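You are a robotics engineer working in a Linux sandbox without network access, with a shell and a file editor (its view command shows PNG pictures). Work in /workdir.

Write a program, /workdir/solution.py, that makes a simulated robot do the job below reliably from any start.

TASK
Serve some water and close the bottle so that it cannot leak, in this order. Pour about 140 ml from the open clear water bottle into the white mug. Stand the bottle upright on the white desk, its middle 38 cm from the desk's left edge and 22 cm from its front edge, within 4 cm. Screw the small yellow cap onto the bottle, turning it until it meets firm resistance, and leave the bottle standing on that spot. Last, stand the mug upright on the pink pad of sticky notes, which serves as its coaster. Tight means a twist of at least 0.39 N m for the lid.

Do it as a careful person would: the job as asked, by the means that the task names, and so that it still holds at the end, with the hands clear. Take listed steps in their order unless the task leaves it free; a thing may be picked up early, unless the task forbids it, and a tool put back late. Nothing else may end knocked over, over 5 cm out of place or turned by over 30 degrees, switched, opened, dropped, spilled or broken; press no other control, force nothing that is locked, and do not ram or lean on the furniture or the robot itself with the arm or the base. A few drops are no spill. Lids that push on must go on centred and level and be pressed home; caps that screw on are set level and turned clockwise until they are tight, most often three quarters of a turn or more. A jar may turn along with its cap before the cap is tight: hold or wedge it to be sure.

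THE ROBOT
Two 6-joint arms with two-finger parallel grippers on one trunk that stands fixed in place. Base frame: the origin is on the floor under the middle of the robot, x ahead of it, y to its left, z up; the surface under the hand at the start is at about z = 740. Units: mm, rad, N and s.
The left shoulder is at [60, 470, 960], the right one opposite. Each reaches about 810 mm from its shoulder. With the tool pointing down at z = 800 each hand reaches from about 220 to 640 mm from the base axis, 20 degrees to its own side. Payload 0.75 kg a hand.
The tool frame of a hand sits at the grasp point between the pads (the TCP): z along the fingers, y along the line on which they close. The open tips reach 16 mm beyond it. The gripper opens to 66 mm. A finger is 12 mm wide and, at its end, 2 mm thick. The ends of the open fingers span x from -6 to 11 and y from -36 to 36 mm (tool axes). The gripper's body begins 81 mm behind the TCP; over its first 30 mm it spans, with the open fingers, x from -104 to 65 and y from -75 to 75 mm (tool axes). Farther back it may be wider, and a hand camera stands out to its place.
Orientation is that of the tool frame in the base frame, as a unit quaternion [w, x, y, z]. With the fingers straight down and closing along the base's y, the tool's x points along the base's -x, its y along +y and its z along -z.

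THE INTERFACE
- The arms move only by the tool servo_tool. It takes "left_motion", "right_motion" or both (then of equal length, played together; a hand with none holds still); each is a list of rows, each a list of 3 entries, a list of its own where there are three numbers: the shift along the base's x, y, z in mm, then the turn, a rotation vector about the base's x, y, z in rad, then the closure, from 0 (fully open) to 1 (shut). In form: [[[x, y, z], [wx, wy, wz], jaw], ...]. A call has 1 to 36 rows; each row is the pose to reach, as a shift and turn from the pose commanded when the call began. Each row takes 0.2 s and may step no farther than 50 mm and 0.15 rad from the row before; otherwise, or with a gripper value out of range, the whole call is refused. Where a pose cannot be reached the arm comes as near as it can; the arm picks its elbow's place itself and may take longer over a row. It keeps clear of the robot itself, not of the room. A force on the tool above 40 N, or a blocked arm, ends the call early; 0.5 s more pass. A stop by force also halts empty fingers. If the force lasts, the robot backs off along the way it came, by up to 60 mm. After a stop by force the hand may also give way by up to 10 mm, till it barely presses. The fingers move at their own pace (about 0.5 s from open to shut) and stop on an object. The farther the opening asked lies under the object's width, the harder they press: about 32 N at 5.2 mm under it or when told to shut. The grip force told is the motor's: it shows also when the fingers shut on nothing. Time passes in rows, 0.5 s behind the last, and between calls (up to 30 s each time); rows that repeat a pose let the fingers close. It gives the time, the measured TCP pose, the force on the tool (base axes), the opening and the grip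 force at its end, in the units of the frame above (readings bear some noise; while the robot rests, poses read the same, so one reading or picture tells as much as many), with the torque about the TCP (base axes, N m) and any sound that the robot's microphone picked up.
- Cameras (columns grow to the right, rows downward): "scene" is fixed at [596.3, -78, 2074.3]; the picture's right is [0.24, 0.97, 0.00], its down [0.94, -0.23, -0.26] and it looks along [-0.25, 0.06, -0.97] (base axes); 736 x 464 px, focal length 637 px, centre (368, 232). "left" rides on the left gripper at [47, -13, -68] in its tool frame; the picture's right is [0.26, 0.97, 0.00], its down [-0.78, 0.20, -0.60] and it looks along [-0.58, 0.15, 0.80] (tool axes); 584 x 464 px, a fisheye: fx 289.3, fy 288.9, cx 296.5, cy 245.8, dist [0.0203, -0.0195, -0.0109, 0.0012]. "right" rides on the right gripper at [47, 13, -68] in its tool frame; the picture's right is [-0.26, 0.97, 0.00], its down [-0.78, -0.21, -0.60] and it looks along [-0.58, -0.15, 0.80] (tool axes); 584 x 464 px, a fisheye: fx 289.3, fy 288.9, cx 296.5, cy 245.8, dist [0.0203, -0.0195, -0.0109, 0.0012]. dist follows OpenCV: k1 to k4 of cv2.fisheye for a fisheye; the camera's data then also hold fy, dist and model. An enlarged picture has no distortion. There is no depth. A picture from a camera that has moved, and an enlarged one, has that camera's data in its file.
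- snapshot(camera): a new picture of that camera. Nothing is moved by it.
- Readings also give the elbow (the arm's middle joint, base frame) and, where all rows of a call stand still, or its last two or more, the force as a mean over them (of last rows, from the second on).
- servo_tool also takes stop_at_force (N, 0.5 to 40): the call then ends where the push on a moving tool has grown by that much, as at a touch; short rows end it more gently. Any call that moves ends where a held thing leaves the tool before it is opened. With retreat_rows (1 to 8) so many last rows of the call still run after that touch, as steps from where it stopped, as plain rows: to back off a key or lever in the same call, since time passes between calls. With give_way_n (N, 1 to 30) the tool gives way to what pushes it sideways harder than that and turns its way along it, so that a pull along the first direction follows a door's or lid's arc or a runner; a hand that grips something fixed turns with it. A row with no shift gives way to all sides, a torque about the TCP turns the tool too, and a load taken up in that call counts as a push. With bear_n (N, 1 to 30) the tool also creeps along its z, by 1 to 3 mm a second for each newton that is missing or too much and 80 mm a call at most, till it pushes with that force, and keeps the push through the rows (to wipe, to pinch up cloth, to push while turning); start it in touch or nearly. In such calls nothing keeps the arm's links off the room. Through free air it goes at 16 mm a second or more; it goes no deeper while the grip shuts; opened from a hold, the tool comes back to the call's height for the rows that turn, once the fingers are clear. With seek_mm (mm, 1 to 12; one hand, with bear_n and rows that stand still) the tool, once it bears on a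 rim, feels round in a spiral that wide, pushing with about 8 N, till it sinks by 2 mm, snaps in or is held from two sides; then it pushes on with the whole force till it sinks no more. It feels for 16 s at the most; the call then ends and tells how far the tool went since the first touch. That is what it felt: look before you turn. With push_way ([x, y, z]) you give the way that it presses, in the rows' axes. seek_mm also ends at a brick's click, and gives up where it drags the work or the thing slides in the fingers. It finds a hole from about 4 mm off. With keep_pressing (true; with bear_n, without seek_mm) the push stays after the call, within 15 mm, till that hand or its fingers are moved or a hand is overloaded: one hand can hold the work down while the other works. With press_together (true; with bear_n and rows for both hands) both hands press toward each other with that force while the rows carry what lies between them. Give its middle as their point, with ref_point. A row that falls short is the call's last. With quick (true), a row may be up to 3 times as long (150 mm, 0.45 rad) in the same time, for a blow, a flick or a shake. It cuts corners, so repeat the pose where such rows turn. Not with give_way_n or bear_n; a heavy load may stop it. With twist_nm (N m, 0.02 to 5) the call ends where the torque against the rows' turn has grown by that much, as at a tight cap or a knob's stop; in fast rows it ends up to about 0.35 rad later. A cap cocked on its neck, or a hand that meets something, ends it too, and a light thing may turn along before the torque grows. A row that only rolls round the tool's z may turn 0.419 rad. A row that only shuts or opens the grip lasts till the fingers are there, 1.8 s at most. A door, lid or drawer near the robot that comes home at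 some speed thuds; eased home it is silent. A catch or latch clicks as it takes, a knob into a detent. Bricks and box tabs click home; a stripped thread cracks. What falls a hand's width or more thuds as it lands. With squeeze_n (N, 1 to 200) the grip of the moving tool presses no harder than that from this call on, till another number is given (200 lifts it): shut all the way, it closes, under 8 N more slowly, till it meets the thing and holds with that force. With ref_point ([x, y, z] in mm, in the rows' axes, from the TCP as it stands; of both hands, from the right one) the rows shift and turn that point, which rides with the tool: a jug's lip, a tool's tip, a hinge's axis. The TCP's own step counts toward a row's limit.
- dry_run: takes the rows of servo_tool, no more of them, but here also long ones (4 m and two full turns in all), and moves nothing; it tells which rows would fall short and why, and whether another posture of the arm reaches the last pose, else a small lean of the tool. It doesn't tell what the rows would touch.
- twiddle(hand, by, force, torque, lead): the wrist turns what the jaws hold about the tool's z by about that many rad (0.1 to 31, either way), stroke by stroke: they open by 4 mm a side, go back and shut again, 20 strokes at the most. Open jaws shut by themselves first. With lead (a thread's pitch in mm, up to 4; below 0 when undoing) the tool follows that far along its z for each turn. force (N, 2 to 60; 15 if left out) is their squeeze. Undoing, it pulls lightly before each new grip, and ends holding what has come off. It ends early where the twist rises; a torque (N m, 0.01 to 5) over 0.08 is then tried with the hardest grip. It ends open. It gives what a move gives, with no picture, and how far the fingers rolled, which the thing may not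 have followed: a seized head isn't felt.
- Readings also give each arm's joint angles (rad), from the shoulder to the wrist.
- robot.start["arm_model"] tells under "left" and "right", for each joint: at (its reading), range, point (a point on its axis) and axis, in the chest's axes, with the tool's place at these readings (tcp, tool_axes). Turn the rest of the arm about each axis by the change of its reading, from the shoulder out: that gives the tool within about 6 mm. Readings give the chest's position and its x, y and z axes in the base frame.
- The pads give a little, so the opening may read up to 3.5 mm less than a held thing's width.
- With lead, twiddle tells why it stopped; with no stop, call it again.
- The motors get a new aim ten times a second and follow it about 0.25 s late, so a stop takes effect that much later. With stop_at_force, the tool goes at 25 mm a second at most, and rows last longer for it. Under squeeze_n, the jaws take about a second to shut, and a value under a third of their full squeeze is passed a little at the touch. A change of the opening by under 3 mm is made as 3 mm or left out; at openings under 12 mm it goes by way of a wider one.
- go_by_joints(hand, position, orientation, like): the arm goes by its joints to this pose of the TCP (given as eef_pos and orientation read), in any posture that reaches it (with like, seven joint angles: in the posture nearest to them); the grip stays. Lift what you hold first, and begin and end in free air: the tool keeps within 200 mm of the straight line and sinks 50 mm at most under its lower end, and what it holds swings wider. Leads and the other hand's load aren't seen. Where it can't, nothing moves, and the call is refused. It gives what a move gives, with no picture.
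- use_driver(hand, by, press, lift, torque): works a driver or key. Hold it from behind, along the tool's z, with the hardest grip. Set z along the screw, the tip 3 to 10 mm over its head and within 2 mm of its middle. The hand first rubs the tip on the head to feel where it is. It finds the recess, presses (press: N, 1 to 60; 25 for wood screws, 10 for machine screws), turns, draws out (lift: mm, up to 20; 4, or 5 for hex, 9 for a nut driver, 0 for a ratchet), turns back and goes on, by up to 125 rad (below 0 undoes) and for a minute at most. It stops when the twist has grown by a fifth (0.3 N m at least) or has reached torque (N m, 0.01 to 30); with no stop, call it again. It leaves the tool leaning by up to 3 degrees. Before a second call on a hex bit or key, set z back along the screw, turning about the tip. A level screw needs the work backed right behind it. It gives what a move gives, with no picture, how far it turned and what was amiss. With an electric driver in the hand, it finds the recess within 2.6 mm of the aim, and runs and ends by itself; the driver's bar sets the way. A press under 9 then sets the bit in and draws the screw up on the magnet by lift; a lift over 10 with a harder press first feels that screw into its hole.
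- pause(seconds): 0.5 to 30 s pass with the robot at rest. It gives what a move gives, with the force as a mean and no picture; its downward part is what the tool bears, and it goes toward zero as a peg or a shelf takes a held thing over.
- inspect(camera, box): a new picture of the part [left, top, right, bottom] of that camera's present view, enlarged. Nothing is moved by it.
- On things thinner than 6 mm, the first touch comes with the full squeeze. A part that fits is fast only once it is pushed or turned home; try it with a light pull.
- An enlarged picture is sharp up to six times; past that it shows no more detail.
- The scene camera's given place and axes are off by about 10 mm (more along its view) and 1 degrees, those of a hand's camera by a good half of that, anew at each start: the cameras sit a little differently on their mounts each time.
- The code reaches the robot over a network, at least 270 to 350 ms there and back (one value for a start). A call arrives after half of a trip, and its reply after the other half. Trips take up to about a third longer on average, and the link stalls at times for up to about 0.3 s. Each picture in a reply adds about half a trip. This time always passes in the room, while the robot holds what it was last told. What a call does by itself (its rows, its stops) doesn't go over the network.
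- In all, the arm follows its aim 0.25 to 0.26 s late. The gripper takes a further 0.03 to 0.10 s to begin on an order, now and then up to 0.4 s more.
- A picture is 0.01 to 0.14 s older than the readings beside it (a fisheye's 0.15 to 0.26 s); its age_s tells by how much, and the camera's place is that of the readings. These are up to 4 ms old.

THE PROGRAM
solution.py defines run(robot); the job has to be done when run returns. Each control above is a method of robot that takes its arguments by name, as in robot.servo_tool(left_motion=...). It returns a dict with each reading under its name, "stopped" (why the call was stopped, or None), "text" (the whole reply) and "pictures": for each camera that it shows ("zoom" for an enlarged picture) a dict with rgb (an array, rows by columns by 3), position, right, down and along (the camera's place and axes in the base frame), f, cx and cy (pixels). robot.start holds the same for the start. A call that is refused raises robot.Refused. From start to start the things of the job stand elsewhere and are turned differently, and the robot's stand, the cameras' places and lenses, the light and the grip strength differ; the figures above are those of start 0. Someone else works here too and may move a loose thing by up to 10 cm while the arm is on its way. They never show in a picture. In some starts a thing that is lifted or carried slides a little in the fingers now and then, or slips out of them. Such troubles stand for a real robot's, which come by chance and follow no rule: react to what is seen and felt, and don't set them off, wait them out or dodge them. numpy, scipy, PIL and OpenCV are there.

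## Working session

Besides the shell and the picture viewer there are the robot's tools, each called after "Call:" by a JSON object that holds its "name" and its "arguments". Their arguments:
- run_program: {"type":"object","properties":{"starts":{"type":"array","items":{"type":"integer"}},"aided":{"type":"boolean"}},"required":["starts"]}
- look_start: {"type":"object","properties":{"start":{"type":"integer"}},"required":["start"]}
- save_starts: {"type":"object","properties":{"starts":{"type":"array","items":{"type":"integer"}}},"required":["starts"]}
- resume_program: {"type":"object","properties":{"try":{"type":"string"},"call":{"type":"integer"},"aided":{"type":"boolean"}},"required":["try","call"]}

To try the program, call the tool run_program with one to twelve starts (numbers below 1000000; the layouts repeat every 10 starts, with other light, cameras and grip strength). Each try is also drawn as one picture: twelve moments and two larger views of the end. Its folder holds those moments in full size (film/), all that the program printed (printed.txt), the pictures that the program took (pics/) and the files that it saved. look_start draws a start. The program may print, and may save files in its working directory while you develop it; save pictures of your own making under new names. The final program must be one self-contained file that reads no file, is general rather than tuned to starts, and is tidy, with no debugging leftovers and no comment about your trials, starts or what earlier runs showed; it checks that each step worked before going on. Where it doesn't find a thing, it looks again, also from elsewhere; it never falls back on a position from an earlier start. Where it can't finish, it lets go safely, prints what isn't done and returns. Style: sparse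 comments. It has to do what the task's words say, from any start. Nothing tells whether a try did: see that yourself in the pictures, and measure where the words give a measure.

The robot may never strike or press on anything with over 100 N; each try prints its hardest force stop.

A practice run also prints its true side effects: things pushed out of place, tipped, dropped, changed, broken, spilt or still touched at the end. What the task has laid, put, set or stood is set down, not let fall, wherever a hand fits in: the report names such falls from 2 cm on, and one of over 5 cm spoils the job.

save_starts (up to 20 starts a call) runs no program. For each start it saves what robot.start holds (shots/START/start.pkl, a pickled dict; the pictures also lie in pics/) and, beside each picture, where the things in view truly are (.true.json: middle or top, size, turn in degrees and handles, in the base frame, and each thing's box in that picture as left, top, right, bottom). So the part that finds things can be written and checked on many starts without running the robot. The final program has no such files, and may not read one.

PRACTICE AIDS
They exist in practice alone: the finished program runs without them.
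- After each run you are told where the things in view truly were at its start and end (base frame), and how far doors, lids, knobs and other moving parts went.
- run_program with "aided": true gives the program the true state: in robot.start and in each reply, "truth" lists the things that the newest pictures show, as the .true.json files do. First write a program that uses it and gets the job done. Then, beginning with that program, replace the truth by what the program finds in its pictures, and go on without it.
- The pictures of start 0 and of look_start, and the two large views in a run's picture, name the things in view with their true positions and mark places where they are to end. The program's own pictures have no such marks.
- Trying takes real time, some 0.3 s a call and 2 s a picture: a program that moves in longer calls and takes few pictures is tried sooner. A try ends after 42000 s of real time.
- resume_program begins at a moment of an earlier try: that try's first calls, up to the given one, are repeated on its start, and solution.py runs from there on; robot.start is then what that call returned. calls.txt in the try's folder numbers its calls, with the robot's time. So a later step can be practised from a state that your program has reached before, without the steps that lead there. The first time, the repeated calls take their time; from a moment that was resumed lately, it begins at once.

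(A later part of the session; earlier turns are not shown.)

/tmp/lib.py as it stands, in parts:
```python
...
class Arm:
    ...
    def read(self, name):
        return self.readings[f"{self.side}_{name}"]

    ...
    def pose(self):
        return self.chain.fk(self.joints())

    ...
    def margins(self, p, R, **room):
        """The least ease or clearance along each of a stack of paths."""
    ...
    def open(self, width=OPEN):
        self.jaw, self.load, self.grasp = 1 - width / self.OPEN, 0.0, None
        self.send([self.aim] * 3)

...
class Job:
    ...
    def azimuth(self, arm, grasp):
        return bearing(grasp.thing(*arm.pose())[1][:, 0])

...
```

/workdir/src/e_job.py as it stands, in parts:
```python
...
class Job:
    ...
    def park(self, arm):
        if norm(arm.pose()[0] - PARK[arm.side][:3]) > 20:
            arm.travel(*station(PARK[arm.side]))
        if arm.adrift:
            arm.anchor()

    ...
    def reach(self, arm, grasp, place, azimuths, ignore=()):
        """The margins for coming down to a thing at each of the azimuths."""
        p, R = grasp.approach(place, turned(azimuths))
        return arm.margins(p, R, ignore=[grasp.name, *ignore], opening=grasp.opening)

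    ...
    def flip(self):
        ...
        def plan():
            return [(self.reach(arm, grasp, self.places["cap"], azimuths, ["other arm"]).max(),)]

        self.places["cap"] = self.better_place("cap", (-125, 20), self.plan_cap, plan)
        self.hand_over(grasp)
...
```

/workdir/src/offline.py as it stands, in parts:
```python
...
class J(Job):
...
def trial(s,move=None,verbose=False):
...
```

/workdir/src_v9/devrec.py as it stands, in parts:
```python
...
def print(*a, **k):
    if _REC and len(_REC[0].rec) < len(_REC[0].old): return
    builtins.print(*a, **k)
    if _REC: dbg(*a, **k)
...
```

```bash
cd /workdir; cat src/a_geo.py src/b_arm.py
```

```text
"""Pours water into the mug, stands the bottle on its spot, screws its cap tight and sets the mug on the pad."""
import itertools
import math
from contextlib import suppress
from functools import partial

import cv2
import numpy as np
from scipy import ndimage
from scipy.spatial import KDTree
from scipy.spatial.transform import Rotation

DEG = math.pi / 180
X, Y, UP = np.eye(3)


class Failed(Exception):
    pass


# ---------------------------------------------------------------- geometry (all of it takes stacks)

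def norm(v):
    return np.linalg.norm(v, axis=-1)


def unit(v):
    return np.asarray(v, float) / (norm(v)[..., None] + 1e-12)


def times(k, v):
    return np.asarray(k, float)[..., None] * v


def apply(R, v):
    return np.einsum("...ij,...j->...i", R, v)


def inverse(R):
    return np.swapaxes(R, -1, -2)


def rot(axis, angle=1.0):
    w = times(angle, axis)
    return Rotation.from_rotvec(w.reshape(-1, 3)).as_matrix().reshape(w.shape + (3,))


def log(R):
    return Rotation.from_matrix(R).as_rotvec()


def heading(angle):
    return times(np.cos(angle), X) + times(np.sin(angle), Y)


def bearing(v):
    return np.arctan2(v[..., 1], v[..., 0])


def wrap(angle):
    return (angle + math.pi) % (2 * math.pi) - math.pi


def flat(v):
    return np.asarray(v, float) * [1, 1, 0]


def circle(n):
    return heading(np.arange(n) * 2 * math.pi / n)


def grid(*axes):
    return np.stack(np.meshgrid(*axes, indexing="ij"), -1).astype(float)


def choices(*axes):
    return grid(*axes).reshape(-1, len(axes)).T


def tool_axes(azimuth, pitch, roll=0.0):
    """Tool pointing along the azimuth and down by the pitch; at roll 0 its camera is underneath."""
    return rot(UP, azimuth) @ rot(Y, np.add(pitch, math.pi / 2)) @ rot(UP, roll)


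def between(poses, step, turn):
    """Poses on the straight lines from one given pose to the next."""
    ps, Rs = [poses[0][0][None]], [poses[0][1][None]]
    for (p0, R0), (p1, R1) in zip(poses, poses[1:]):
        w = log(R1 @ R0.T)
        part = np.linspace(0, 1, 1 + max(1, math.ceil(norm(p1 - p0) / step), math.ceil(norm(w) / turn)))[1:]
        ps.append(p0 + times(part, p1 - p0))
        Rs.append(rot(w, part) @ R0)
    return np.concatenate(ps), np.concatenate(Rs)


class Chain:
    """An arm's kinematics, with the elbow up and the wrist bent one way."""
    UPPER, FOREARM, HAND = np.array([59.5, 0, 300]), 300.0, 199.8
    REACH = norm(UPPER) + FOREARM

    def __init__(self, start, side):
        model, used = start["arm_model"][side], [0, 1, 3, 4, 5, 6]
        self.range, self.offsets = np.array(model["range"])[used].T, np.zeros(6)
        self.shoulder = np.add(model["point"][1], np.round(start["chest position"]))
        self.spin = UP * np.sign(model["axis"][0][2])

    def frames(self, q):
        R1 = rot(self.spin, q[..., 0])
        R3 = R1 @ rot(Y, q[..., 1] + q[..., 2])
        R4 = R3 @ rot(self.spin, q[..., 3])
        R = R4 @ rot(Y, q[..., 4]) @ rot(self.spin, q[..., 5])
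        elbow = self.shoulder + R1 @ rot(Y, q[..., 1]) @ self.UPPER
        wrist = elbow + R3[..., 2] * self.FOREARM
        axes = np.stack([R1 @ self.spin, R1 @ Y, R1 @ Y, R3 @ self.spin, R4 @ Y, R @ self.spin], -2)
        points = np.stack(np.broadcast_arrays(self.shoulder, self.shoulder, elbow, wrist, wrist, wrist), -2)
        return wrist + R[..., 2] * self.HAND, R, axes, points

    def fk(self, q):
        return self.frames(q)[:2]

    def ik(self, p, R):
        """The posture for a pose, and its ease: how far it is from the limits, on a scale like mm."""
        w = p - R[..., 2] * self.HAND - self.shoulder
        out, up, far, upper = norm(w[..., :2]), w[..., 2], norm(w), norm(self.UPPER)
        cosine = (upper ** 2 + far ** 2 - self.FOREARM ** 2) / (2 * upper * far)
        lean = np.arctan2(out, up) - np.arccos(np.clip(cosine, -1, 1))
        pitch = np.arctan2(out - upper * np.sin(lean), up - upper * np.cos(lean))
        q2, s = lean - math.atan2(self.UPPER[0], self.UPPER[2]), self.spin[2]
        W = inverse(rot(UP, bearing(w)) @ rot(Y, pitch)) @ R
        q = np.stack(np.broadcast_arrays(
            s * bearing(w), q2, pitch - q2, s * np.arctan2(W[..., 1, 2], W[..., 0, 2]),
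            np.arccos(np.clip(W[..., 2, 2], -1, 1)), s * np.arctan2(W[..., 2, 1], -W[..., 2, 0])), -1)
        low, high = self.range + self.offsets
        limits = np.minimum(q - low, high - q).min(-1)
        return q, np.minimum(self.REACH - 6 - far, 2 * np.minimum(limits / DEG - 3, q[..., 4] / DEG - 11))


class View:
    """A picture with the place and axes (right, down, along) of its camera."""

    def __init__(self, picture):
        self.rgb = picture["rgb"]
        self.p = np.array(picture["position"], float)
        self.R = Rotation.from_matrix(np.column_stack([picture[k] for k in ("right", "down", "along")])).as_matrix()
        self.f = np.array([picture["f"], picture.get("fy", picture["f"])])
        self.dist = np.r_[picture["dist"][::-1], 1] if picture.get("model") == "fisheye" else None
        self.c = np.array([picture["cx"], picture["cy"]]) - (0.5 if self.dist is None else 0)
        self.hidden = np.zeros(self.rgb.shape[:2], bool)

    def pixels(self, points):
        d = (np.asarray(points, float) - self.p) @ self.R
        if self.dist is None:
            return self.c + self.f * d[..., :2] / np.maximum(d[..., 2:], 1e-3)
        r = norm(d[..., :2])[..., None] + 1e-9
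        angle = np.minimum(np.arctan2(r, d[..., 2:]), 1.35)
        return self.c + self.f * angle * np.polyval(self.dist, angle ** 2) * d[..., :2] / r

    def own_rays(self, pixels):
        m = (np.asarray(pixels, float) - self.c) / self.f
        r = angle = norm(m)[..., None] + 1e-12
        for _ in range(8):
            angle = r / np.polyval(self.dist, angle ** 2)
        return np.concatenate([np.sin(angle) * m / r, np.cos(angle)], -1)

    def sample(self, image, points):
        """The image at a table of points; NaN where they can't be seen."""
        uv = self.pixels(points).astype(np.float32)
        image = np.where(self.hidden, np.nan, image).astype(np.float32)
        return cv2.remap(image, uv[..., 0], uv[..., 1], cv2.INTER_LINEAR, borderValue=math.nan)


# ---------------------------------------------------------------- room and arms

AMPLE = 35.0  # mm of clearance beyond which more is no better


class Room:
    """What the arms keep clear of: a height map of the clutter, and the job's things as upright cylinders."""
    CELL = 10.0
    CELLS = grid(np.arange(0, 800, CELL), np.arange(-700, 600, CELL), np.arange(5, 360, CELL))
    TALLEST = 215
    # Top and radius of each cylinder, from the thing's place: that of its ring, its rim or its middle.
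    SHAPES = {"bottle": [(-50, 32), (-25, 24), (20, 17)], "mug": [(2, 40)], "cap": [(7, 17)], "pad": [(0, 50)]}

    def __init__(self):
        self.desk, self.places, self.handle, self.lost = 740.0, {}, None, set()
        self.fill(np.full(self.CELLS.shape[:2], self.TALLEST))

    def fill(self, heights):
        self.field = (ndimage.distance_transform_edt(self.CELLS[..., 2] > heights[..., None]) - 0.5) * self.CELL

    def cylinders(self, ignore):
        for name, place in self.places.items():
            for up, radius in self.SHAPES[name] if name not in ignore else ():
                yield place + UP * up, radius + 100 * (name in self.lost - {"pad"})
        if "mug" in self.places and "handle" not in ignore:
            top = self.places["mug"] - UP * 5
            yield from [(top, 78)] if self.handle is None else [(top + heading(self.handle) * r, 11) for r in (50, 67)]

    def distance(self, points, ignore=()):
        index = (points - self.CELLS[0, 0, 0] - UP * self.desk) / self.CELL
        gap = ndimage.map_coordinates(self.field, np.moveaxis(index, -1, 0), order=1, mode="nearest")
        gap += np.maximum(index[..., 2] - self.field.shape[2], 0) * self.CELL
        for top, radius in self.cylinders(ignore):
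            out, up = norm(points[..., :2] - top[:2]) - radius, points[..., 2] - top[2]
            gap = np.minimum(gap, np.hypot(np.maximum(out, 0), np.maximum(up, 0)) + np.minimum(np.maximum(out, up), 0))
        return gap


class Grasp:
    """How a thing is held: the tool's pose in the frame of the thing, whose turn in the room is called W."""
    HULLS = {"bottle": [(-170, 33), (-135, 33), (-100, 32), (-68, 31), (-32, 21), (0, 17)],
             "mug": [(-25, 46), (-65, 44)], "cap": [(0, 17)]}

    # The TCP's places for two looks on the way: how far back and how high for the first, how high for the second.
    LOOKS = {"bottle": (100, 72, 37), "mug": (0, 130, 55), "cap": (0, 160, 62)}

    def __init__(self, name, offset, R, opening):
        self.name, self.offset, self.R, self.opening, self.handle = name, np.array(offset, float), R, opening, None

    def tool(self, place, W):
        p = place + apply(W, self.offset)
        return p, np.broadcast_to(W @ self.R, p.shape + (3,))

    def approach(self, place, W):
        """Five poses: those of the two looks, and on down to the grasp."""
        back, far, near = np.subtract(self.LOOKS[self.name], [0, self.offset[2], self.offset[2]])
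        way = -self.R[:, 2] if self.name == "cap" else UP
        shifts, W = np.vstack([far * way - back * X, times(np.linspace(near, 0, 4), way)]), W[..., None, :, :]
        return self.tool(place[..., None, :] + apply(W, shifts), W)

    def thing(self, p, R):
        return p - apply(R @ self.R.T, self.offset), R @ self.R.T

    def balls(self):
        hull = np.array([(0, 0, up, radius) for up, radius in self.HULLS[self.name]], float)
        if self.handle is not None:
            hull = np.vstack([hull] + [np.r_[heading(self.handle) * 58 - UP * down, 20] for down in (25, 55)])
        return np.c_[(hull[:, :3] - self.offset) @ self.R, hull[:, 3]]


class Arm:
    """One arm. Its poses and postures are true ones: the readings corrected by the calibration."""
    # Balls (x, y, z, radius) round a finger and the hand in tool axes, and along the forearm.
    FINGER = np.array([(3, 2, 10, 6), (3, 6, -5, 9), (3, 10, -20, 13), (18, 14, -50, 16), (-18, 14, -50, 16)])
    BODY = np.array([(x, y, -88, 20) for x in (-10, 10) for y in (-62, -31, 0, 31, 62)] + [
        (50, 13, -84, 17), (50, -13, -84, 17), (-92, 0, -118, 35), (-50, 0, -128, 22),
        (-10, 0, -125, 38), (0, 0, -165, 38), (0, 0, -200, 42)])
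    FOREARM = np.array([(0.17, 42), (0.33, 42), (0.5, 32), (0.67, 32), (0.83, 32), (1, 45)])
    # How far each joint sags per N m, and the half width of its friction band.
    SAG = np.array([0, -0.195, -0.09, -0.6, -0.65, 0]) * DEG
    BAND = np.array([0.2, 0.7, 0.4, 0.17, 0.27, 0.27]) * DEG
    BAND_PER_NM = np.array([0, 0.06, 0.03, 0.2, 0.1, 0]) * DEG
    STRIDE = np.array([0.06, 0.06, 0.07, 0.12, 0.12, 0.13])  # rad a row
    OPEN = 66.0

    def __init__(self, robot, readings, room, side):
        self.robot, self.readings, self.room, self.side = robot, readings, room, side
        self.chain, self.other = Chain(robot.start, side), None
        self.error = np.zeros(12)  # joint offsets, then the camera's turn and shift on its mount
        self.jaw, self.load, self.grasp = 0.0, 0.0, None
        self.aim, self.adrift = self.told(), True  # the pose last commanded, and whether it is only a guess
        self.goal, self.way = self.joints(), np.zeros(6)
        self.lens, self.fingers = None, None

    def call(self, control, **arguments):
        reply = getattr(self.robot, control)(**arguments)
        self.readings.update(reply)
        return reply

    def read(self, name):
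        return self.readings[f"{self.side}_{name}"]

    def told(self):
        w, x, y, z = self.read("orientation")
        return np.array(self.read("eef_pos"), float), Rotation.from_quat([x, y, z, w]).as_matrix()

    def joints(self):
        return self.chain.ik(*self.told())[0] + self.error[:6]

    def pose(self):
        return self.chain.fk(self.joints())

    # -- camera

    def camera_pose(self, view, error):
        p, R = self.chain.fk(view.q + error[:6])
        return p + R @ (view.mount[0] + error[9:]), R @ rot(error[6:9]) @ view.mount[1]

    def look(self, box=None):
        if box is None:
            view = View(self.robot.snapshot(camera=self.side)["pictures"][self.side])
        else:
            view = View(self.robot.inspect(camera=self.side, box=[int(v) for v in box])["pictures"]["zoom"])
        p, R = self.told()
        view.arm, view.q, view.mount = self, self.chain.ik(p, R)[0], (R.T @ (view.p - p), R.T @ view.R)
        view.p, view.R = self.camera_pose(view, self.error)
        if box is None and self.fingers is not None:
            view.hidden = self.fingers
        return view

    def zoom(self, point, radius):
        """An enlarged picture of a ball round the point."""
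        (p0, R0), (p, R) = self.chain.fk(self.lens.q + self.error[:6]), self.pose()
        point = p0 + R0 @ R.T @ (point - p)
        half = np.clip(self.lens.f[0] * radius / norm(point - self.lens.p), 40, 160)
        centre = np.clip(self.lens.pixels(point), half, np.subtract(self.lens.rgb.shape[1::-1], half))
        return self.look(np.r_[centre - half, centre + half])

    def vantage(self, target, distance, R):
        """Where the TCP has to be for the camera to see the target between the fingers."""
        return target - apply(R, self.lens.mount[0] + times(distance, self.lens.mount[1][:, 2]))

    # -- planning

    def balls(self, q, grasp=None, opening=None):
        grasp = grasp or self.grasp
        finger = self.FINGER + [0, (opening or self.read("grip_width")) / 2, 0, 0]
        hand = np.vstack([grasp.balls() if grasp else np.zeros((0, 4)), finger, finger * [1, -1, 1, 1], self.BODY])
        p, R, _, points = self.chain.frames(q)
        forearm = points[..., 3:4, :] + self.FOREARM[:, :1] * (points[..., 2:3, :] - points[..., 3:4, :])
        centres = np.concatenate([p[..., None, :] + hand[:, :3] @ inverse(R), forearm], -2)
        return centres, np.r_[hand[:, 3], self.FOREARM[:, 1]]

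    def clearance(self, q, ignore=(), grasp=None, opening=None, other=None):
        """The gap to the room and to the other arm, which may be given as the balls that it will sweep."""
        centres, radii = self.balls(q, grasp, opening)
        carried = [g.name for g in (grasp, self.grasp, self.other.grasp) if g]
        gap = self.room.distance(centres, [*ignore, *carried] + ["handle"] * ("mug" in carried))
        body = -len(self.BODY) - len(self.FOREARM)
        gap[..., body:] = np.minimum(gap[..., body:], centres[..., body:, 2] - self.room.desk)
        if "other arm" not in ignore:
            theirs, sizes = other or self.other.balls(self.other.joints())
            for size in np.unique(sizes):
                gap = np.minimum(gap, KDTree(theirs[..., sizes == size, :].reshape(-1, 3)).query(centres)[0] - size)
        return (gap - radii).min(-1)

    def margins(self, p, R, **room):
        """The least ease or clearance along each of a stack of paths."""
        q, ease = self.chain.ik(p, R)
        if self.load:
            # Near a straight elbow, the friction under a load reads as a force that may stop the arm.
            ease = np.minimum(ease, np.interp(q[..., 2] / DEG, [30, 52, 66], [3, 3.5, AMPLE]))
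        margin = np.minimum(ease.min(-1), AMPLE)
        margin[np.abs(np.diff(q, axis=-2)).max((-1, -2), initial=0) > 2.5] = -AMPLE
        good = margin > 0
        if good.any():
            margin[good] = np.minimum(margin[good], self.clearance(q[good], **room).min(-1))
        return margin

    # -- moving

    def friction(self, q):
        """Middle and half width of the band within which each joint's aim may lie without moving it."""
        p, R, axes, points = self.chain.frames(q)
        shoulder, elbow, wrist = (points[..., i, :] for i in (1, 2, 3))
        torque = np.zeros(q.shape)
        for place, kg, joints in (((shoulder + elbow) / 2, 0.8, 2), ((elbow + wrist) / 2, 0.75, 3),
                                  (wrist + R[..., 2] * 70, 0.85, 6), (p, self.load, 6)):
            moment = np.cross(place[..., None, :] - points, -0.0098 * kg * UP)
            torque += (axes * moment).sum(-1) * (np.arange(6) < joints)
        return self.SAG * torque, self.BAND + self.BAND_PER_NM * np.abs(torque)

    def resting(self):
        """The aim under which the arm stays where it is without pressing."""
        q = self.joints() - self.error[:6]
        return self.chain.fk(q + self.friction(q)[0])

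    def send(self, aims, **options):
        """Plays poses, given as they would be read. Returns why it was stopped, or None."""
        ps, Rs = between([self.aim] + list(aims), 45, 0.14)
        for first in range(1, len(ps), 36):
            p, R = ps[first:first + 36], Rs[first:first + 36]
            rows = [[d.tolist(), w.tolist(), self.jaw] for d, w in zip(p - self.aim[0], log(R @ self.aim[1].T))]
            reply = self.call("servo_tool", **{f"{self.side}_motion": rows}, **options)
            self.aim = p[-1], R[-1]
            if reply["stopped"]:
                for arm in (self, self.other):
                    arm.aim, arm.adrift = arm.resting(), True
                return reply["stopped"]
            if "out of reach" in reply["text"]:
                self.aim, self.adrift = self.resting(), True
                raise Failed(f"the {self.side} hand fell short")

    def anchor(self):
        """Rows count from the pose last commanded; going to a pose by the joints makes that one known."""
        p, R = self.resting()
        with suppress(self.robot.Refused):
            self.call("go_by_joints", hand=self.side, position=p.tolist(), like=self.read("joint angles"),
                      orientation=np.roll(Rotation.from_matrix(R).as_quat(), 1).tolist())
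            self.aim, self.adrift = (p, R), False

    def drive(self, path, onward=False, **options):
        """Goes along postures, with each moving joint's aim leading by its friction.

        It starts from where the arm is or, going onward, from where the last drive was to end."""
        q = np.vstack([self.goal if onward else self.joints(), path]) - self.error[:6]
        way = np.tile(self.way * onward, (len(q), 1))
        for i, step in enumerate(np.diff(q, axis=0)):
            way[i + 1] = np.where(np.abs(step) > 0.01 * DEG, np.sign(step), way[i])
        way[0] = 0.7 * way[1]
        middle, half = self.friction(q)
        aims = q + middle + way * half
        aims = aims[1:] if onward else np.where(np.ptp(q, axis=0) < 0.06 * DEG, self.chain.ik(*self.aim)[0], aims)
        stopped = self.send(zip(*self.chain.fk(aims)), **options)
        self.goal, self.way = self.joints() if stopped else path[-1], way[-1]
        return stopped

    def follow(self, poses, step=20.0, turn=0.1, onward=False, **options):
        """Goes straight through the poses; a stop is a failure unless one was asked for."""
        q, ease = self.chain.ik(*between([self.chain.fk(self.goal) if onward else self.pose(), *poses], step, turn))
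        if ease[1:].min() < -6 or np.abs(np.diff(q, axis=0)).max() > 1.5:
            raise Failed(f"the {self.side} hand can't reach {np.round(self.chain.fk(q[-1])[0])}")
        stopped = self.drive(q[1:], onward, **options)
        if stopped and not options:
            raise Failed(stopped)
        return stopped

    def shift(self, by, step=20.0):
        p, R = self.pose()
        self.follow([(p + by, R)], step)

    def travel(self, p, R, **room):
        """Goes by the joints to a pose, raising the arm on the way as far as that is needed."""
        start, (goal, ease) = self.joints(), self.chain.ik(p, R)
        best = (math.inf, None)
        for a, b, order in itertools.product((0, 0.15, 0.35, 0.7), (0, 0.15, 0.35, 0.7), range(3)):
            first, last = start - np.eye(6)[1] * a, goal - np.eye(6)[1] * b
            via = [first, np.r_[first[:3], last[3:]], np.r_[last[:3], first[3:]]][order]
            corners = [start, first, via, last, goal]
            path = np.vstack([np.linspace(u, v, 1 + math.ceil((np.abs(v - u) / self.STRIDE).max()))[1:]
                              for u, v in zip(corners, corners[1:])] + [goal])
            gap = self.clearance(np.vstack([start, path]), **room)
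            cost = len(path) + (np.maximum(AMPLE + 10 - gap, 0) ** 2).sum() / 20
            if gap.min() > min(8, gap[0] - 2, gap[-1] - 2) and cost < best[0]:
                best = cost, path
            if gap.min() > AMPLE + 10:
                break
        if ease < -3 or best[1] is None:
            raise Failed(f"the {self.side} hand finds no clear way to {np.round(p)}")
        stopped = self.drive(best[1])
        if stopped:
            raise Failed(stopped)

    def trim(self, point, within=0.5, tries=4):
        """Brings the TCP sideways onto a point close by with the wrist alone, which has the least friction."""
        aim, extra = self.chain.ik(*self.aim)[0], np.zeros(3)
        for _ in range(tries):
            q = self.joints()
            tip, R, axes, points = self.chain.frames(q)
            miss = R[:, :2].T @ (point - tip)
            if norm(miss) < within:
                break
            change = np.linalg.solve(R[:, :2].T @ np.cross(axes[3:5], tip - points[3:5]).T, miss)
            change = np.r_[change, -change[0] * math.cos(q[4])]
            way = np.where(np.abs(change) > 0.06 * DEG, np.sign(change), 0)
            middle, half = self.friction(q)
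            extra = np.where(extra * way > 0, extra, 0)
            aim[3:] = (q - self.error[:6] + middle)[3:] + change + way * half[3:] * 0.9 + extra
            self.send([self.chain.fk(aim)] * 2)
            extra += ((q - self.joints())[3:] + change) * 0.7

    def feel(self):
        """Presses down lightly and feels round till what is held sinks into its seat."""
        self.send([self.aim] * 2, bear_n=4, seek_mm=6, push_way=[0, 0, -1])
        self.aim, self.adrift = self.resting(), True

    def relax(self):
        """Stops pressing on whatever the hand touches."""
        self.send([self.resting()] * 2)

    def withdraw(self):
        """Opens the fingers a little and lifts them straight up, clear of the job's things."""
        self.relax()
        self.open(min(self.read("grip_width") + 18, self.OPEN))
        p, R = self.pose()
        above = p + times(np.arange(10, self.room.desk + 260 - p[2], 10), UP)
        above = above[np.logical_and.accumulate(self.chain.ik(above, R)[1] > -4)]
        if len(above):
            self.follow([(above[-1], R)], step=15)

    def open(self, width=OPEN):
        self.jaw, self.load, self.grasp = 1 - width / self.OPEN, 0.0, None
        self.send([self.aim] * 3)

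    def shut(self, newtons):
        self.jaw = 1.0
        self.send([self.aim] * 6, squeeze_n=newtons)
        return self.read("grip_width")
```

```bash
cd /workdir; cat src/d_see.py src/offline.py src/dev.sh src/final.sh src/mk.sh src/t_dev.py src/devrec.py src/t_move.py
```

```text
# ---------------------------------------------------------------- seeing

def channels(view):
    return cv2.split(cv2.GaussianBlur(view.rgb.astype(np.float32), (0, 0), 0.8))


def yellowness(view):
    r, g, b = channels(view)
    return np.clip((np.minimum(r, g) - b - 0.5 * np.maximum(0.7 * r - g, 0)) / (np.maximum(r, g) + 15), 0.15, 0.55) * 6


def pinkness(view):
    r, g, b = channels(view)
    return (np.minimum((r + b) / 2, np.minimum(r, b) + 10) - g) / (r + 80)


def lightness(view):
    return np.log(sum(channels(view)) + 20) * 6


def plan_cells(centre, span, cell):
    """A level table of points round a centre."""
    return grid(*[np.arange(-s, s + 1, cell) for s in np.broadcast_to(span, 2)], [0])[:, :, 0] + centre


def median_over(views, image, cells):
    stack = np.ma.masked_invalid([view.sample(image(view), cells) for view in views])
    return np.ma.median(stack, axis=0).filled(np.nan)


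class Round:
    """A round thing, known by the outline along which an image is higher inside than outside."""

    def __init__(self, image, radius, thickness, height, clear, above=0):
        self.image, self.radius, self.thickness = image, radius, thickness
        self.height, self.clear, self.above = height, clear, above

    def outline(self, sight, axis):
        """Points on the outline of a short cylinder seen along the sight, and the way out from each."""
        out = circle(48) @ Rotation.align_vectors([axis], [UP])[0].as_matrix().T
        points = out * self.radius - times(np.sign((sight @ axis) * (out @ sight)), axis * self.thickness / 2)
        way = unit(np.cross(np.cross(axis, out), sight))
        return points + axis * self.above, times(np.sign((points * way).sum(1)), way)

    def locate(self, views, guess, span, W=np.eye(3)):
        """The best place within the span of the guess, along the thing's axes, and how clear the outline is there."""
        images, best, span = [self.image(v) for v in views], np.array(guess, float), np.array(span, float)
        step = max(1.0, (np.prod(2 * span + 1) * len(views) / 12000) ** (1 / np.count_nonzero(span)))
        while True:
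            places = best + choices(*[np.arange(-(s // step), s // step + 1) * step for s in span]).T @ W.T
            score, seen = np.zeros(len(places)), np.zeros(len(places))
            for view, image in zip(views, images):
                points, way = self.outline(best - view.p, W[:, 2])
                gap = max(0.8, 0.7 * step, 1.3 * norm(best - view.p) / view.f[0])
                inner, outer = (view.sample(image, places[:, None] + points + way * gap * k) for k in (-1, 1))
                rise = np.tanh(inner - outer)
                score += np.nan_to_num(np.maximum(rise, -0.3 * rise)).mean(1)
                seen += np.isfinite(rise).mean(1)
            score /= np.maximum(seen, max(1, 0.4 * len(views)))
            best = places[score.argmax()]
            if step < 0.25:
                return best, score.max()
            span, step = np.minimum(span, 2.1 * step), step / 2.5

    def search(self, views, centre, span, depth):
        """Tries the likeliest few places of a wide, level field."""
        cell, border = 1.5, 30
        cells = plan_cells(centre, np.add(span, border * cell), cell)
        points, way = self.outline(-UP, UP)
        reach = min(3, self.thickness / 2)
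        steps = np.round(np.stack([points - way * reach, points + way * (reach + 1)], 1)[::2, :, :2] / cell).astype(int)
        rows, columns = np.subtract(cells.shape[:2], 2 * border)
        votes = np.zeros((rows, columns))
        for view in views:
            image, score = view.sample(self.image(view), cells), 0
            for pair in steps + border:
                inner, outer = (image[i:i + rows, j:j + columns] for i, j in pair)
                score = score + np.fmin(np.fmax(inner - outer, -0.2), 0.7)
            votes += ndimage.maximum_filter(np.maximum(score, 0), 3 + 2 * (len(views) > 1))
        votes = ndimage.gaussian_filter(votes, 1) - ndimage.gaussian_filter(votes, 10)
        peaks = np.argwhere((votes == ndimage.maximum_filter(votes, 21)) & (votes > 0))
        peaks = peaks[np.argsort(-votes[tuple(peaks.T)])[:4]] + border
        found = [self.locate(views, cells[i, j], (6, 6, depth)) for i, j in peaks]
        return max(found + [(centre, 0)], key=lambda f: f[1])


class Rim(Round):
    def outline(self, sight, axis):
        out = circle(60)
        way = unit(np.cross(np.cross(UP, out), unit(sight) * 250 + out * self.radius))
        return np.vstack([out * self.radius + way * k * self.thickness / 2 for k in (1, -1)]), np.vstack([way, -way])

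    def locate(self, views, *where):
        """Clutter has as much contrast along the outline as across it, so that is taken off the score."""
        place, score = super().locate(views, *where)
        lines = [v.sample(self.image(v), [place + circle(160 if v.dist is None else 50) * self.radius]) for v in views]
        rough = np.tanh(np.abs(np.diff(lines)))
        return place, score - np.nansum(rough) / max(np.isfinite(rough).sum(), 1)


class Band(Round):
    """A ring seen from the side: only its near half shows, and its width tells how far off it is."""

    def outline(self, sight, axis):
        near = heading(bearing(-sight) + np.linspace(-70, 70, 10) * DEG)
        ends = heading(bearing(-sight) + np.tile([-1, 1], 10) * math.acos(self.radius / max(norm(sight), 30)))
        way = np.vstack([np.tile(UP, (10, 1)), np.tile(-UP, (10, 1)), ends])
        rise = np.r_[way[:20, 2] / 2, np.linspace(-0.3, 0.3, 20)] * self.thickness
        return np.vstack([near, near, ends]) * self.radius + times(rise, UP), way


# Each with the height of its middle when it stands on the desk, and the score from which it counts as seen.
RING = Round(yellowness, 15.5, 4.6, 198.4, 0.25)  # the yellow ring under the bottle's thread
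RING_SIDE = Band(yellowness, 15.3, 4.6, 198.4, 0.8)
CAPPED = Round(yellowness, 15.3, 18.5, 198.4, 0.35, above=7.3)  # that ring and the cap on top of it
CAP = Round(yellowness, 15.2, 10.5, 6.5, 0.45)
RIM = Rim(lightness, 37.8, 3.1, 93.5, 0.2)


def find_pad(views, centre, span):
    """The middle of a square of the pad's size that is pinker than what lies round it, or None."""
    cells = plan_cells(centre, span, 2)
    pink = median_over(views, pinkness, cells)
    pink = np.where(np.isnan(pink), np.percentile(pink[np.isfinite(pink)].tolist() + [0], 30), pink)
    inside, around = ndimage.minimum_filter(ndimage.uniform_filter(pink, 5), 17), ndimage.uniform_filter(pink, 71)
    rise = ndimage.uniform_filter(inside - around, 5)
    peaks = np.argwhere((rise == ndimage.maximum_filter(rise, 31)) & (rise > 0.008))
    for peak in map(tuple, peaks[np.argsort(-rise[tuple(peaks.T)])[:5]]):
        parts = ndimage.label(ndimage.binary_opening(pink > around[peak] + 0.45 * rise[peak], iterations=4))[0]
        blob = np.argwhere(parts == parts[peak])
        (i, j), sides, _ = cv2.minAreaRect(blob.astype(np.float32))
        if parts[peak] and 31 < min(sides) and max(sides) < 47 and len(blob) > 0.8 * np.prod(sides):
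            return cells[round(i), round(j)]


def pad_shows(view, place):
    """Whether a picture is pinker all round a place than farther out."""
    near, far = view.sample(pinkness(view), place + times([[31], [64]], circle(36)))
    return np.mean(near > np.sort(far)[14] + 0.03) > 0.85


def desk_corner(views, level):
    """The desk's front left corner, and the ways along its left and its front edge."""
    cells = plan_cells([400, 50, level], (330, 450), 2)
    light = np.nan_to_num(median_over(views, lightness, cells))
    lines, slopes = [], np.linspace(-0.2, 0.2, 81)
    for image, axis, sign in ((light, 0, 1), (light.T, 1, -1)):
        rise = np.clip(sign * (np.roll(image, -2, 0) - np.roll(image, 2, 0)), 0, 3)
        rise[:3] = rise[-3:] = 0
        n = np.arange(image.shape[1])
        sums = np.array([ndimage.map_coordinates(rise, np.broadcast_arrays(
            np.arange(len(image))[:, None] + slope * (n - n.mean()), n), order=1).sum(1) for slope in slopes])
        k, i = np.unravel_index(ndimage.gaussian_filter(sums, 1).argmax(), sums.shape)
        if sums[k, i] < 200:
            raise Failed("the desk's edges weren't found")
        lines.append((np.take(cells, i, axis).mean(0), unit(np.eye(3)[1 - axis] + np.eye(3)[axis] * slopes[k])))
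    (on_front, along_front), (on_left, along_left) = lines
    t = np.linalg.solve(np.column_stack([along_front, -along_left])[:2], (on_left - on_front)[:2])[0]
    return on_front + t * along_front, along_left, -along_front


def clutter(views, corner, along_left, along_front, things):
    """The heights to keep above. Dark things fill what hardly any view shows to be bright, from the desk upward."""
    cells = Room.CELLS + UP * corner[2]
    bright = 0
    for view in views:
        grey = cv2.erode(view.rgb.min(2), np.ones((3, 3), np.uint8))
        bright += view.sample(grey, cells.reshape(len(cells), -1, 3)) > 0.5 * np.percentile(view.rgb.min(2), 85)
    solid = (bright < 2).reshape(cells.shape[:3]) & (Room.CELLS[..., 2] < Room.TALLEST)
    heights = np.logical_and.accumulate(solid, axis=2).sum(2) * Room.CELL
    back, right = (cells[:, :, 0] - corner) @ along_left, (cells[:, :, 0] - corner) @ along_front
    nearest = np.min([norm(flat(cells[:, :, 0] - place)) for place in things], axis=0)
    heights = 0.85 * ndimage.median_filter(ndimage.grey_closing(heights * (nearest > 45), 5), 9)
    heights = np.maximum(heights, 95 * (back > 460)) * (nearest > 60)
    return np.select([right < -70, cells[:, :, 0, 0] < 185, right < 0, back < 30], [300, 110, 70, 0], heights)


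def handle_scores(views, rim):
    """For each of 72 directions, how clearly the top of a handle stands out there as a bright bar."""
    out = circle(72)[:, None]
    spine = rim + times(np.arange(45, 67, 3), out) - times([7, 6, 6, 6, 7, 8, 10, 12], UP)
    across, scores = np.cross(UP, out), []
    for view in views:
        light = lightness(view)
        middle, *sides = (view.sample(light, spine + across * k) for k in (0, -11, 11))
        rise = np.nan_to_num(np.tanh(2 * (middle - np.array(sides)))).mean(2)
        scores.append(rise.min(0) + 0.3 * rise.max(0))
    return np.mean(scores, 0)


def hollowness(view, cap):
    """How much darker a cap is just inside its edge, as it is with its open side up."""
    light = view.sample(lightness(view), cap + UP * 6 + times(np.arange(9, 14.6, 0.5)[:, None], circle(48)))
    return np.median(np.nan_to_num(light[3:] - light[:-3]).max(0))


def water_line(view, rim):
    """How far under the rim the mug's far wall turns bluish, and how strongly."""
    depths = np.arange(10, 90, 0.5)[:, None]
    wall = rim + heading(bearing(rim - view.p) + np.linspace(-50, 50, 61) * DEG) * 35.3 - times(depths, UP)
    over_rim = wall + times(depths / (view.p[2] - wall[..., 2]), view.p - wall)
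    r, g, b = channels(view)
    tint = view.sample(np.log((g + b) / 2 + 2) - np.log(r + 2), wall)
    tint[norm(over_rim - rim) > 33.5] = np.nan
    step = ndimage.correlate1d(tint, np.r_[-np.ones(4), 0, np.ones(4)] / 4, axis=0, mode="nearest")
    step = np.ma.median(np.ma.masked_invalid(step), axis=1).filled(0) * (np.isfinite(step).sum(1) > 12)
    return depths[step.argmax(), 0], step.max()
import sys; sys.path.insert(0,'/workdir/src')
from vw import *
import lib
from fake import Fake
D=loadrun('019_start10'); ROOMS=pickle.load(open('/workdir/rooms.pkl','rb'))
LENS={s:mk([v for v in D['V']['survey'] if v['side']==s][0]) for s in ('left','right')}
class F(Fake):
    def go_by_joints(self,**k): return dict(self.state,stopped=None)
class J(Job):
    def __init__(self,s,move=None,verbose=False):
        self.f=F(D['start']); self.f.thing={}
        super().__init__(self.f); T=lay(s); c,a,b,H=ROOMS[s]
        for arm in self.arms: arm.lens=LENS[arm.side]; arm.SAG=arm.SAG*0; arm.BAND=arm.BAND*0; arm.BAND_PER_NM=arm.BAND_PER_NM*0
        for arm in self.arms: self.park(arm)
        self.places.update(bottle=T['ring'],mug=T['rim'],cap=T['cap'],pad=T['pad']); self.room.handle=T['handle']
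        if move: 
            self.places[move[0]]=self.places[move[0]]+move[1]
        self.goal=flat(T['cap'])+[120,60,738.5]; self.room.fill(H); self.room.desk=738.5; self.ml=0; self.tw=0
        for arm in self.arms:
            def shut(n,arm=arm):
                self.f.thing[arm.side]={19:56,22:56,32:3 if self.taking=='mug' else 30}[n]
                return Arm.shut(arm,n)
            arm.shut=shut
            def opn(width=66,arm=arm):
                self.f.thing[arm.side]=0; Arm.open(arm,width)
            arm.open=opn; arm.look=lambda *a:None
        lib.find_pad=lambda *a:None
    def still_there(self,arm,name): return True
    def take(self,arm,name,plan):
        self.taking=name; g=Job.take(self,arm,name,plan); lib.print('take',arm.side,name); return g
    def see_pad(self): return True
    def align(self): pass
    flips=1
    def upside_down(self): self.flips-=1; return self.flips==0
    def hand_over(self,g):
        c=self.places['cap']; print('flip to',c-flat(self.goal),round(self.reach(self.left,g,c,np.arange(-180,180,5)*DEG,['other arm']).max()),round(widest(self.plan_cap())))
        self.left.zoom=lambda *a:None; CAP.locate=lambda v,c,*a:(c,1); lib.dbg=print; Job.hand_over(self,g); lib.dbg=lambda *a:None
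    def see_slide(self,way): self.left.travel(*self.plan_view(self.right.grasp.thing(*self.right.pose())[0]-UP*30,way,(45,55,65)))
    def find(self,arm,name): self.room.lost.discard(name)
    def gauge(self):
        if self.tipping: self.ml=max(self.ml,(self.tipping[2]-88)*22)
        return self.ml
    def twist(self):
        a=self.azimuth(self.right,self.right.grasp)
        if self.right.jaw==1 and self.last is not None: self.tw+=max(0,wrap(self.last-a))/DEG if abs(wrap(self.last-a))<1.1 and wrap(self.last-a)>0 else 0
        self.last=a
        return 0.05+max(0,self.tw-245)*0.025
    last=None
    def set_down(self,arm,place,azimuth):
        g=arm.grasp; arm.follow([g.tool(place,turned(azimuth))]); self.places[g.name]=place
        if g.name=='mug': self.room.handle=None if g.handle is None else g.handle+azimuth
        lib.print('set down',g.name,place,np.degrees(azimuth))
        arm.open(g.opening); self.back_out(arm,g)
    def screw(self,stroke):
        self.info=f'lean {np.degrees(np.arccos(-self.right.grasp.R[2,2])):.0f} stroke {5*len(stroke)-5}'; Job.screw(self,stroke)
def trial(s,move=None,verbose=False):
    lib.print=print if verbose else (lambda *a,**k:None)
    j=J(s,move); t=time.time()
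    for name in ('pour','stand','close','check_bottle','serve','check_bottle'):
        try: getattr(j,name)()
        except Failed as e:
            if verbose:
                import traceback; traceback.print_exc()
            return f'{name}: {e}'
    return f'ok {j.info} robot {j.f.state["time"]:.0f}s calls {j.f.calls} cpu {time.time()-t:.1f}'
if __name__=='__main__':
    for s in map(int,sys.argv[1:]): print(s,trial(s,verbose=len(sys.argv)==2))
/workdir/src/mk.sh "a_geo.py b_arm.py c_cal.py d_see.py e_job.py devrec.py t_dev.py" $1 $2; sh /workdir/src/lib.sh
#!/bin/bash
cd /workdir/src; cat a_geo.py b_arm.py c_cal.py d_see.py e_job.py | grep -v '^ *dbg(' > ../solution.py
cd ..; python3 -c "import ast,sys; ast.parse(open('solution.py').read())" && grep -c dbg solution.py; wc solution.py; awk 'length>125' solution.py | wc -l
python3 -m pyflakes solution.py 2>/dev/null
#!/bin/bash
# usage: mk.sh "files" [run ncalls]
cd /workdir/src; cat $1 > ../solution.py
if [ -n "$2" ]; then sed -i "s/^REPLAY = None/REPLAY = ('$2', $3)/" ../solution.py; fi

_run, _look, _views = run, Arm.look, []
def _looking(self, box=None):
    v = _look(self, box); _views.append((len(_REC[0].rec), v)); return v
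Arm.look = _looking
def run(robot):
    robot = Rec(robot)
    try:
        _run(robot)
    finally:
        robot.save(views=[(n, dump(v)) for n, v in _views], err={v.arm.side: v.arm.error for _, v in _views})

import pickle, time
np.set_printoptions(precision=2, suppress=True, linewidth=170)
REPLAY = None
class Rec:
    def __init__(self, robot):
        self._r = robot; self.start = robot.start; self.Refused = robot.Refused; _REC[:] = [self]; self.rec = []; self.notes = []; self.old = []
        if REPLAY:
            d = pickle.load(open(f'/workdir/runs/{REPLAY[0]}/full.pkl', 'rb')); self.start = d['start']; self.old = d['rec'][:REPLAY[1]]
    def __getattr__(self, name):
        f = getattr(self._r, name)
        def g(**kw):
            i = len(self.rec)
            if i < len(self.old):
                assert self.old[i][0] == name, (i, name, self.old[i][0])
                self.rec.append(self.old[i]); return self.old[i][2]
            r = f(**kw); self.rec.append((name, kw, r)); return r
        return g
    def save(self, **extra):
        rec = [(n, kw, {k: v for k, v in r.items() if k != 'pictures'}) for n, kw, r in self.rec]
        pickle.dump(dict(start=self.start, rec=rec, notes=self.notes, **extra), open('rec.pkl', 'wb'))
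        pickle.dump(dict(start=self.start, rec=self.rec), open('full.pkl', 'wb'))
def dump(v):
    return dict(jpg=cv2.imencode('.jpg', v.rgb, [cv2.IMWRITE_JPEG_QUALITY, 95])[1], p=v.p, R=v.R, f=v.f, c=v.c, dist=v.dist, side=v.arm.side if hasattr(v, 'arm') else 'scene', q=getattr(v, 'q', None), packed=np.packbits(v.hidden), mount=getattr(v, 'mount', None))
import builtins
_REC = []
def print(*a, **k):
    if _REC and len(_REC[0].rec) < len(_REC[0].old): return
    builtins.print(*a, **k)
    if _REC: dbg(*a, **k)
def dbg(*a, **k):
    if _REC:
        if len(_REC[0].rec) >= len(_REC[0].old):
            with open('dbg.txt', 'a') as f: builtins.print(f"[{len(_REC[0].rec)}]", *a, **k, file=f)
    else: print(*a, **k)

_take, _see_pad, _note, _done = Job.take, Job.serve, Job.note_slide, set()
def _fake(self, name):
    if name in _done: return
    _done.add(name); rng = np.random.default_rng(int(abs(self.goal[0]) * 1000) + len(_done))
    for _ in range(200):
        d = heading(rng.uniform(0, 7)) * rng.uniform(35, 100); c = self.places[name] + d
        if self.room.distance(flat(c)[None] + UP * 752, [name, "handle"] if name == "mug" else [name])[0] > {"cap": 35}.get(name, 50) and c[0] < 625 and norm(flat(c - self.goal)) > 90: break
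    self.places[name] = c; print("FAKE", name, d)
def take(self, arm, name, plan):
    _fake(self, name); return _take(self, arm, name, plan)
def serve(self):
    _fake(self, "pad"); return _see_pad(self)
def note(self, slide):
    if "slide" not in _done and self.poured > 50 and self.goal[1] < -105:
        _done.add("slide"); raise Failed("FAKE slide")
    return _note(self, slide)
Job.take, Job.serve, Job.note_slide = take, serve, note
```

```bash
cd /workdir/src; cat lib.sh; sh lib.sh; python3 offline.py 6 2>&1 | tail -40; md5sum ../solution.py
```

```text
cd /workdir/src; cat a_geo.py b_arm.py c_cal.py d_see.py e_job.py > /tmp/lib.py; printf '\ndef dbg(*a, **k):\n    print(*a, **k)\n' >> /tmp/lib.py
take left mug
set down mug [370.   45.  833.5] -80.0
took bottle 56 [0. 0. 0.] -0.45307134379541414 -0.3420201433256686
take right bottle
tilt 49.4 0.0 [-0.  0.  0.]
tilt 53.8 0.0 [0. 0. 0.]
tilt 57.9 0.0 [-0.  0.  0.]
tilt 61.7 0.0 [-0.  0.  0.]
tilt 65.3 0.0 [0. 0. 0.]
tilt 68.6 0.0 [ 0.  0. -0.]
tilt 71.8 0.0 [ 0.  0. -0.]
tilt 74.3 0.0 [-0. -0.  0.]
tilt 76.3 0.0 [0. 0. 0.]
tilt 77.9 0.0 [0. 0. 0.]
tilt 79.4 0.0 [ 0. -0.  0.]
tilt 80.7 0.0 [0. 0. 0.]
tilt 81.9 0.0 [ 0.  0. -0.]
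tilt 82.9 0.0 [0. 0. 0.]
tilt 83.9 0.0 [0. 0. 0.]
tilt 84.9 0.0 [ 0. -0.  0.]
tilt 85.9 0.0 [0. 0. 0.]
tilt 86.9 0.0 [0. 0. 0.]
tilt 87.9 0.0 [ 0. -0.  0.]
tilt 88.9 20.878510930092517 [0. 0. 0.]
tilt 89.9 42.87851093009252 [-0.  0.  0.]
tilt 90.9 64.87851093009252 [0. 0. 0.]
tilt 91.9 86.87851093009252 [0. 0. 0.]
tilt 92.7 103.4789762644385 [0. 0. 0.]
tilt 93.2 114.89179618180148 [ 0. -0.  0.]
tilt 93.6 122.73810987498845 [0. 0. 0.]
tilt 93.8 128.13245053905442 [ 0.  0. -0.]
tilt 94.0 131.8410597455998 [0. 0. 0.]
tilt 94.2 135.34105974559975 [ 0. -0.  0.]
The mug holds about 135 ml.
set down bottle [ 420.  -130.   938.4] -20.0
took cap 30 [0. 0. 0.] 69.39870535499554 -1.0
take right cap
flip to [-125.    20.   746.5] 24 28
pass [0. 0. 0.] 1 [0.34 0.94 0.  ] [-0.94  0.34  0.  ] 35.0
6 close: there is no room to carry the cap
5f8a522b069cbb5efd586983f16ac2ff  ../solution.py
```

```bash
cd /workdir/src; cat c_cal.py | head -30; python3 - <<'E'
import re
s=open('e_job.py').read()
s=s.replace('''            return [(self.reach(arm, grasp, self.places["cap"], azimuths, ["other arm"]).max(),)]

        self.places''','''            return [(self.reach(arm, grasp, self.places["cap"], azimuths).max(),)]

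        self.park(self.right)
        self.places''')
open('e_job.py','w').write(s)
E
sh lib.sh; python3 offline.py 0 1 2 3 4 5 6 7 8 9 2>&1 | grep -v '^tilt\|^took\|^turn\|^pressed'
```

```text
# ---------------------------------------------------------------- calibration

# Places (mm) and azimuth, pitch and roll (degrees) from which the hands survey the desk, and where they wait.
SURVEY = {
    "right": [(300, -200, 1130, 10, 50, -10), (290, 20, 1110, 40, 50, -30), (380, -25, 1070, 30, 70, -40),
              (470, -220, 1070, 70, 90, 0), (440, -170, 1120, 80, 50, 10), (290, -120, 1060, 80, 50, 10),
              (330, -160, 1080, 90, 50, 100), (480, -50, 1080, 10, 50, 100), (280, -45, 1070, -30, 90, 0)],
    "left": [(420, 85, 1100, -20, 70, -80), (310, 80, 1070, -10, 50, 10), (280, 230, 1100, -40, 50, -40),
             (290, 80, 1130, -100, 50, -70), (315, 50, 1050, -70, 90, 0), (430, 20, 1090, -10, 50, 100),
             (430, 210, 1070, -80, 50, 60), (300, 150, 1070, -60, 50, 50), (470, 230, 1100, -70, 50, -30)],
}
PARK = {"right": (330, -430, 1130, 10, 90, 0), "left": (290, 340, 1130, -30, 90, 0)}
ERROR_SPREAD = np.r_[np.array([1, 0.7, 0.8, 2.5, 2.5, 2.5, 0.6, 0.6, 0.6]) * DEG, 6, 6, 6]


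def station(spec):
    return np.array(spec[:3], float), tool_axes(*np.array(spec[3:]) * DEG)


def features(view):
    grey = cv2.cvtColor(view.rgb, cv2.COLOR_RGB2GRAY)
    keys, codes = cv2.SIFT_create(1500, contrastThreshold=0.02).detectAndCompute(grey, np.uint8(~view.hidden))
    return view.own_rays(np.array([k.pt for k in keys]) - 0.25), np.sqrt(codes / codes.sum(1, keepdims=True))


def matches(a, b):
    likeness = a[1] @ b[1].T
    best, top = likeness.argmax(1), np.partition(likeness, -2, axis=1)[:, -2:]
flip to [-125.    20.   746.5] 18 26
pass [0. 0. 0.] 1 [0.34 0.94 0.  ] [-0.94  0.34  0.  ] 35.0
0 ok lean 0 stroke 330 robot 343s calls 128 cpu 2.6
flip to [-125.   -15.   746.5] 19 21
pass [0. 0. 0.] 1 [0.34 0.94 0.  ] [-0.94  0.34  0.  ] 35.0
1 ok lean 0 stroke 330 robot 334s calls 128 cpu 2.8
flip to [-160.   -15.   746.5] 8 9
pass [0. 0. 0.] 1 [0.34 0.94 0.  ] [-0.94  0.34  0.  ] 35.0
2 ok lean 0 stroke 330 robot 348s calls 130 cpu 2.5
flip to [-125.   -15.   746.5] 14 26
pass [0. 0. 0.] 1 [0.34 0.94 0.  ] [-0.94  0.34  0.  ] 35.0
3 ok lean 0 stroke 330 robot 344s calls 129 cpu 2.4
flip to [-125.   -15.   746.5] 15 21
pass [0. 0. 0.] 1 [0.5  0.87 0.  ] [-0.87  0.5   0.  ] 35.0
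4 ok lean 10 stroke 190 robot 335s calls 135 cpu 2.2
flip to [-125.   -50.   746.5] 15 23
pass [0. 0. 0.] 1 [0.34 0.94 0.  ] [-0.94  0.34  0.  ] 35.0
5 ok lean 0 stroke 330 robot 338s calls 129 cpu 2.5
flip to [-125.    20.   746.5] 24 28
pass [0. 0. 0.] 1 [0.34 0.94 0.  ] [-0.94  0.34  0.  ] 35.0
6 close: there is no room to carry the cap
flip to [-125.   -15.   746.5] 19 21
pass [0. 0. 0.] 1 [0.34 0.94 0.  ] [-0.94  0.34  0.  ] 35.0
7 ok lean 0 stroke 330 robot 343s calls 128 cpu 2.7
flip to [-125.    20.   746.5] 29 31
pass [0. 0. 0.] 1 [0.47 0.81 0.34] [ 0.87 -0.5  -0.  ] 35.0
8 ok lean 18 stroke 130 robot 368s calls 143 cpu 2.2
flip to [-160.    20.   746.5] 35 35
pass [0. 0. 0.] 1 [0.5  0.87 0.  ] [-0.87  0.5   0.  ] 35.0
9 ok lean 10 stroke 200 robot 367s calls 144 cpu 3.7
```

```bash
cd /workdir/src; cat > /tmp/d6.py <<'E'
import sys; sys.path.insert(0,'/workdir/src')
from offline import *
old=Job.carry
def carry(self,arm,ends,az,margins,pen):
    if arm.grasp.name=='cap':
        print('now',np.degrees(self.azimuth(arm,arm.grasp)),arm.pose()[0],ends, np.degrees(az[margins>3]),margins[margins>3])
        print(self.places, self.room.handle)
    return old(self,arm,ends,az,margins,pen)
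J.carry=carry
print(trial(6)); print(trial(3))
E
python3 /tmp/d6.py | grep -v '^tilt\|^took\|^turn\|^pressed'
```

```text
flip to [-125.    20.   746.5] 24 28
pass [0. 0. 0.] 1 [0.34 0.94 0.  ] [-0.94  0.34  0.  ] 35.0
now -29.475889003245783 [ 288.11  341.07 1081.53] [ 295.  -110.   808.5] [-120. -115. -110. -105. -100.  -95.  -90.  -85.  -80.  -75.  -70.  -65.  -60.  -55.  -50.  -45.] [ 4.31  7.74 11.21 11.87 14.24 18.34 24.   23.24 18.76 14.83 11.48  8.72  6.58  5.07  4.21  4.  ]
{'bottle': array([ 420. , -130. ,  938.4]), 'mug': array([370. ,  45. , 833.5]), 'cap': array([ 295. , -110. ,  746.5]), 'pad': array([337., 152., 750.])} 2.897246558310587
close: there is no room to carry the cap
flip to [-125.   -15.   746.5] 14 26
pass [0. 0. 0.] 1 [0.34 0.94 0.  ] [-0.94  0.34  0.  ] 35.0
now -29.475889003245726 [ 288.11  341.07 1081.53] [ 295.  -145.   808.5] [-90. -85. -80. -75. -70. -65. -60. -55. -50. -45.] [ 3.27  9.55 13.14 13.86 11.48  8.72  6.58  5.07  4.21  4.  ]
{'bottle': array([ 420. , -130. ,  938.4]), 'mug': array([352.  ,  38.  , 833.45]), 'cap': array([ 295. , -145. ,  746.5]), 'pad': array([448., 153., 750.])} -1.9024088846738192
ok lean 0 stroke 330 robot 344s calls 129 cpu 2.4
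```

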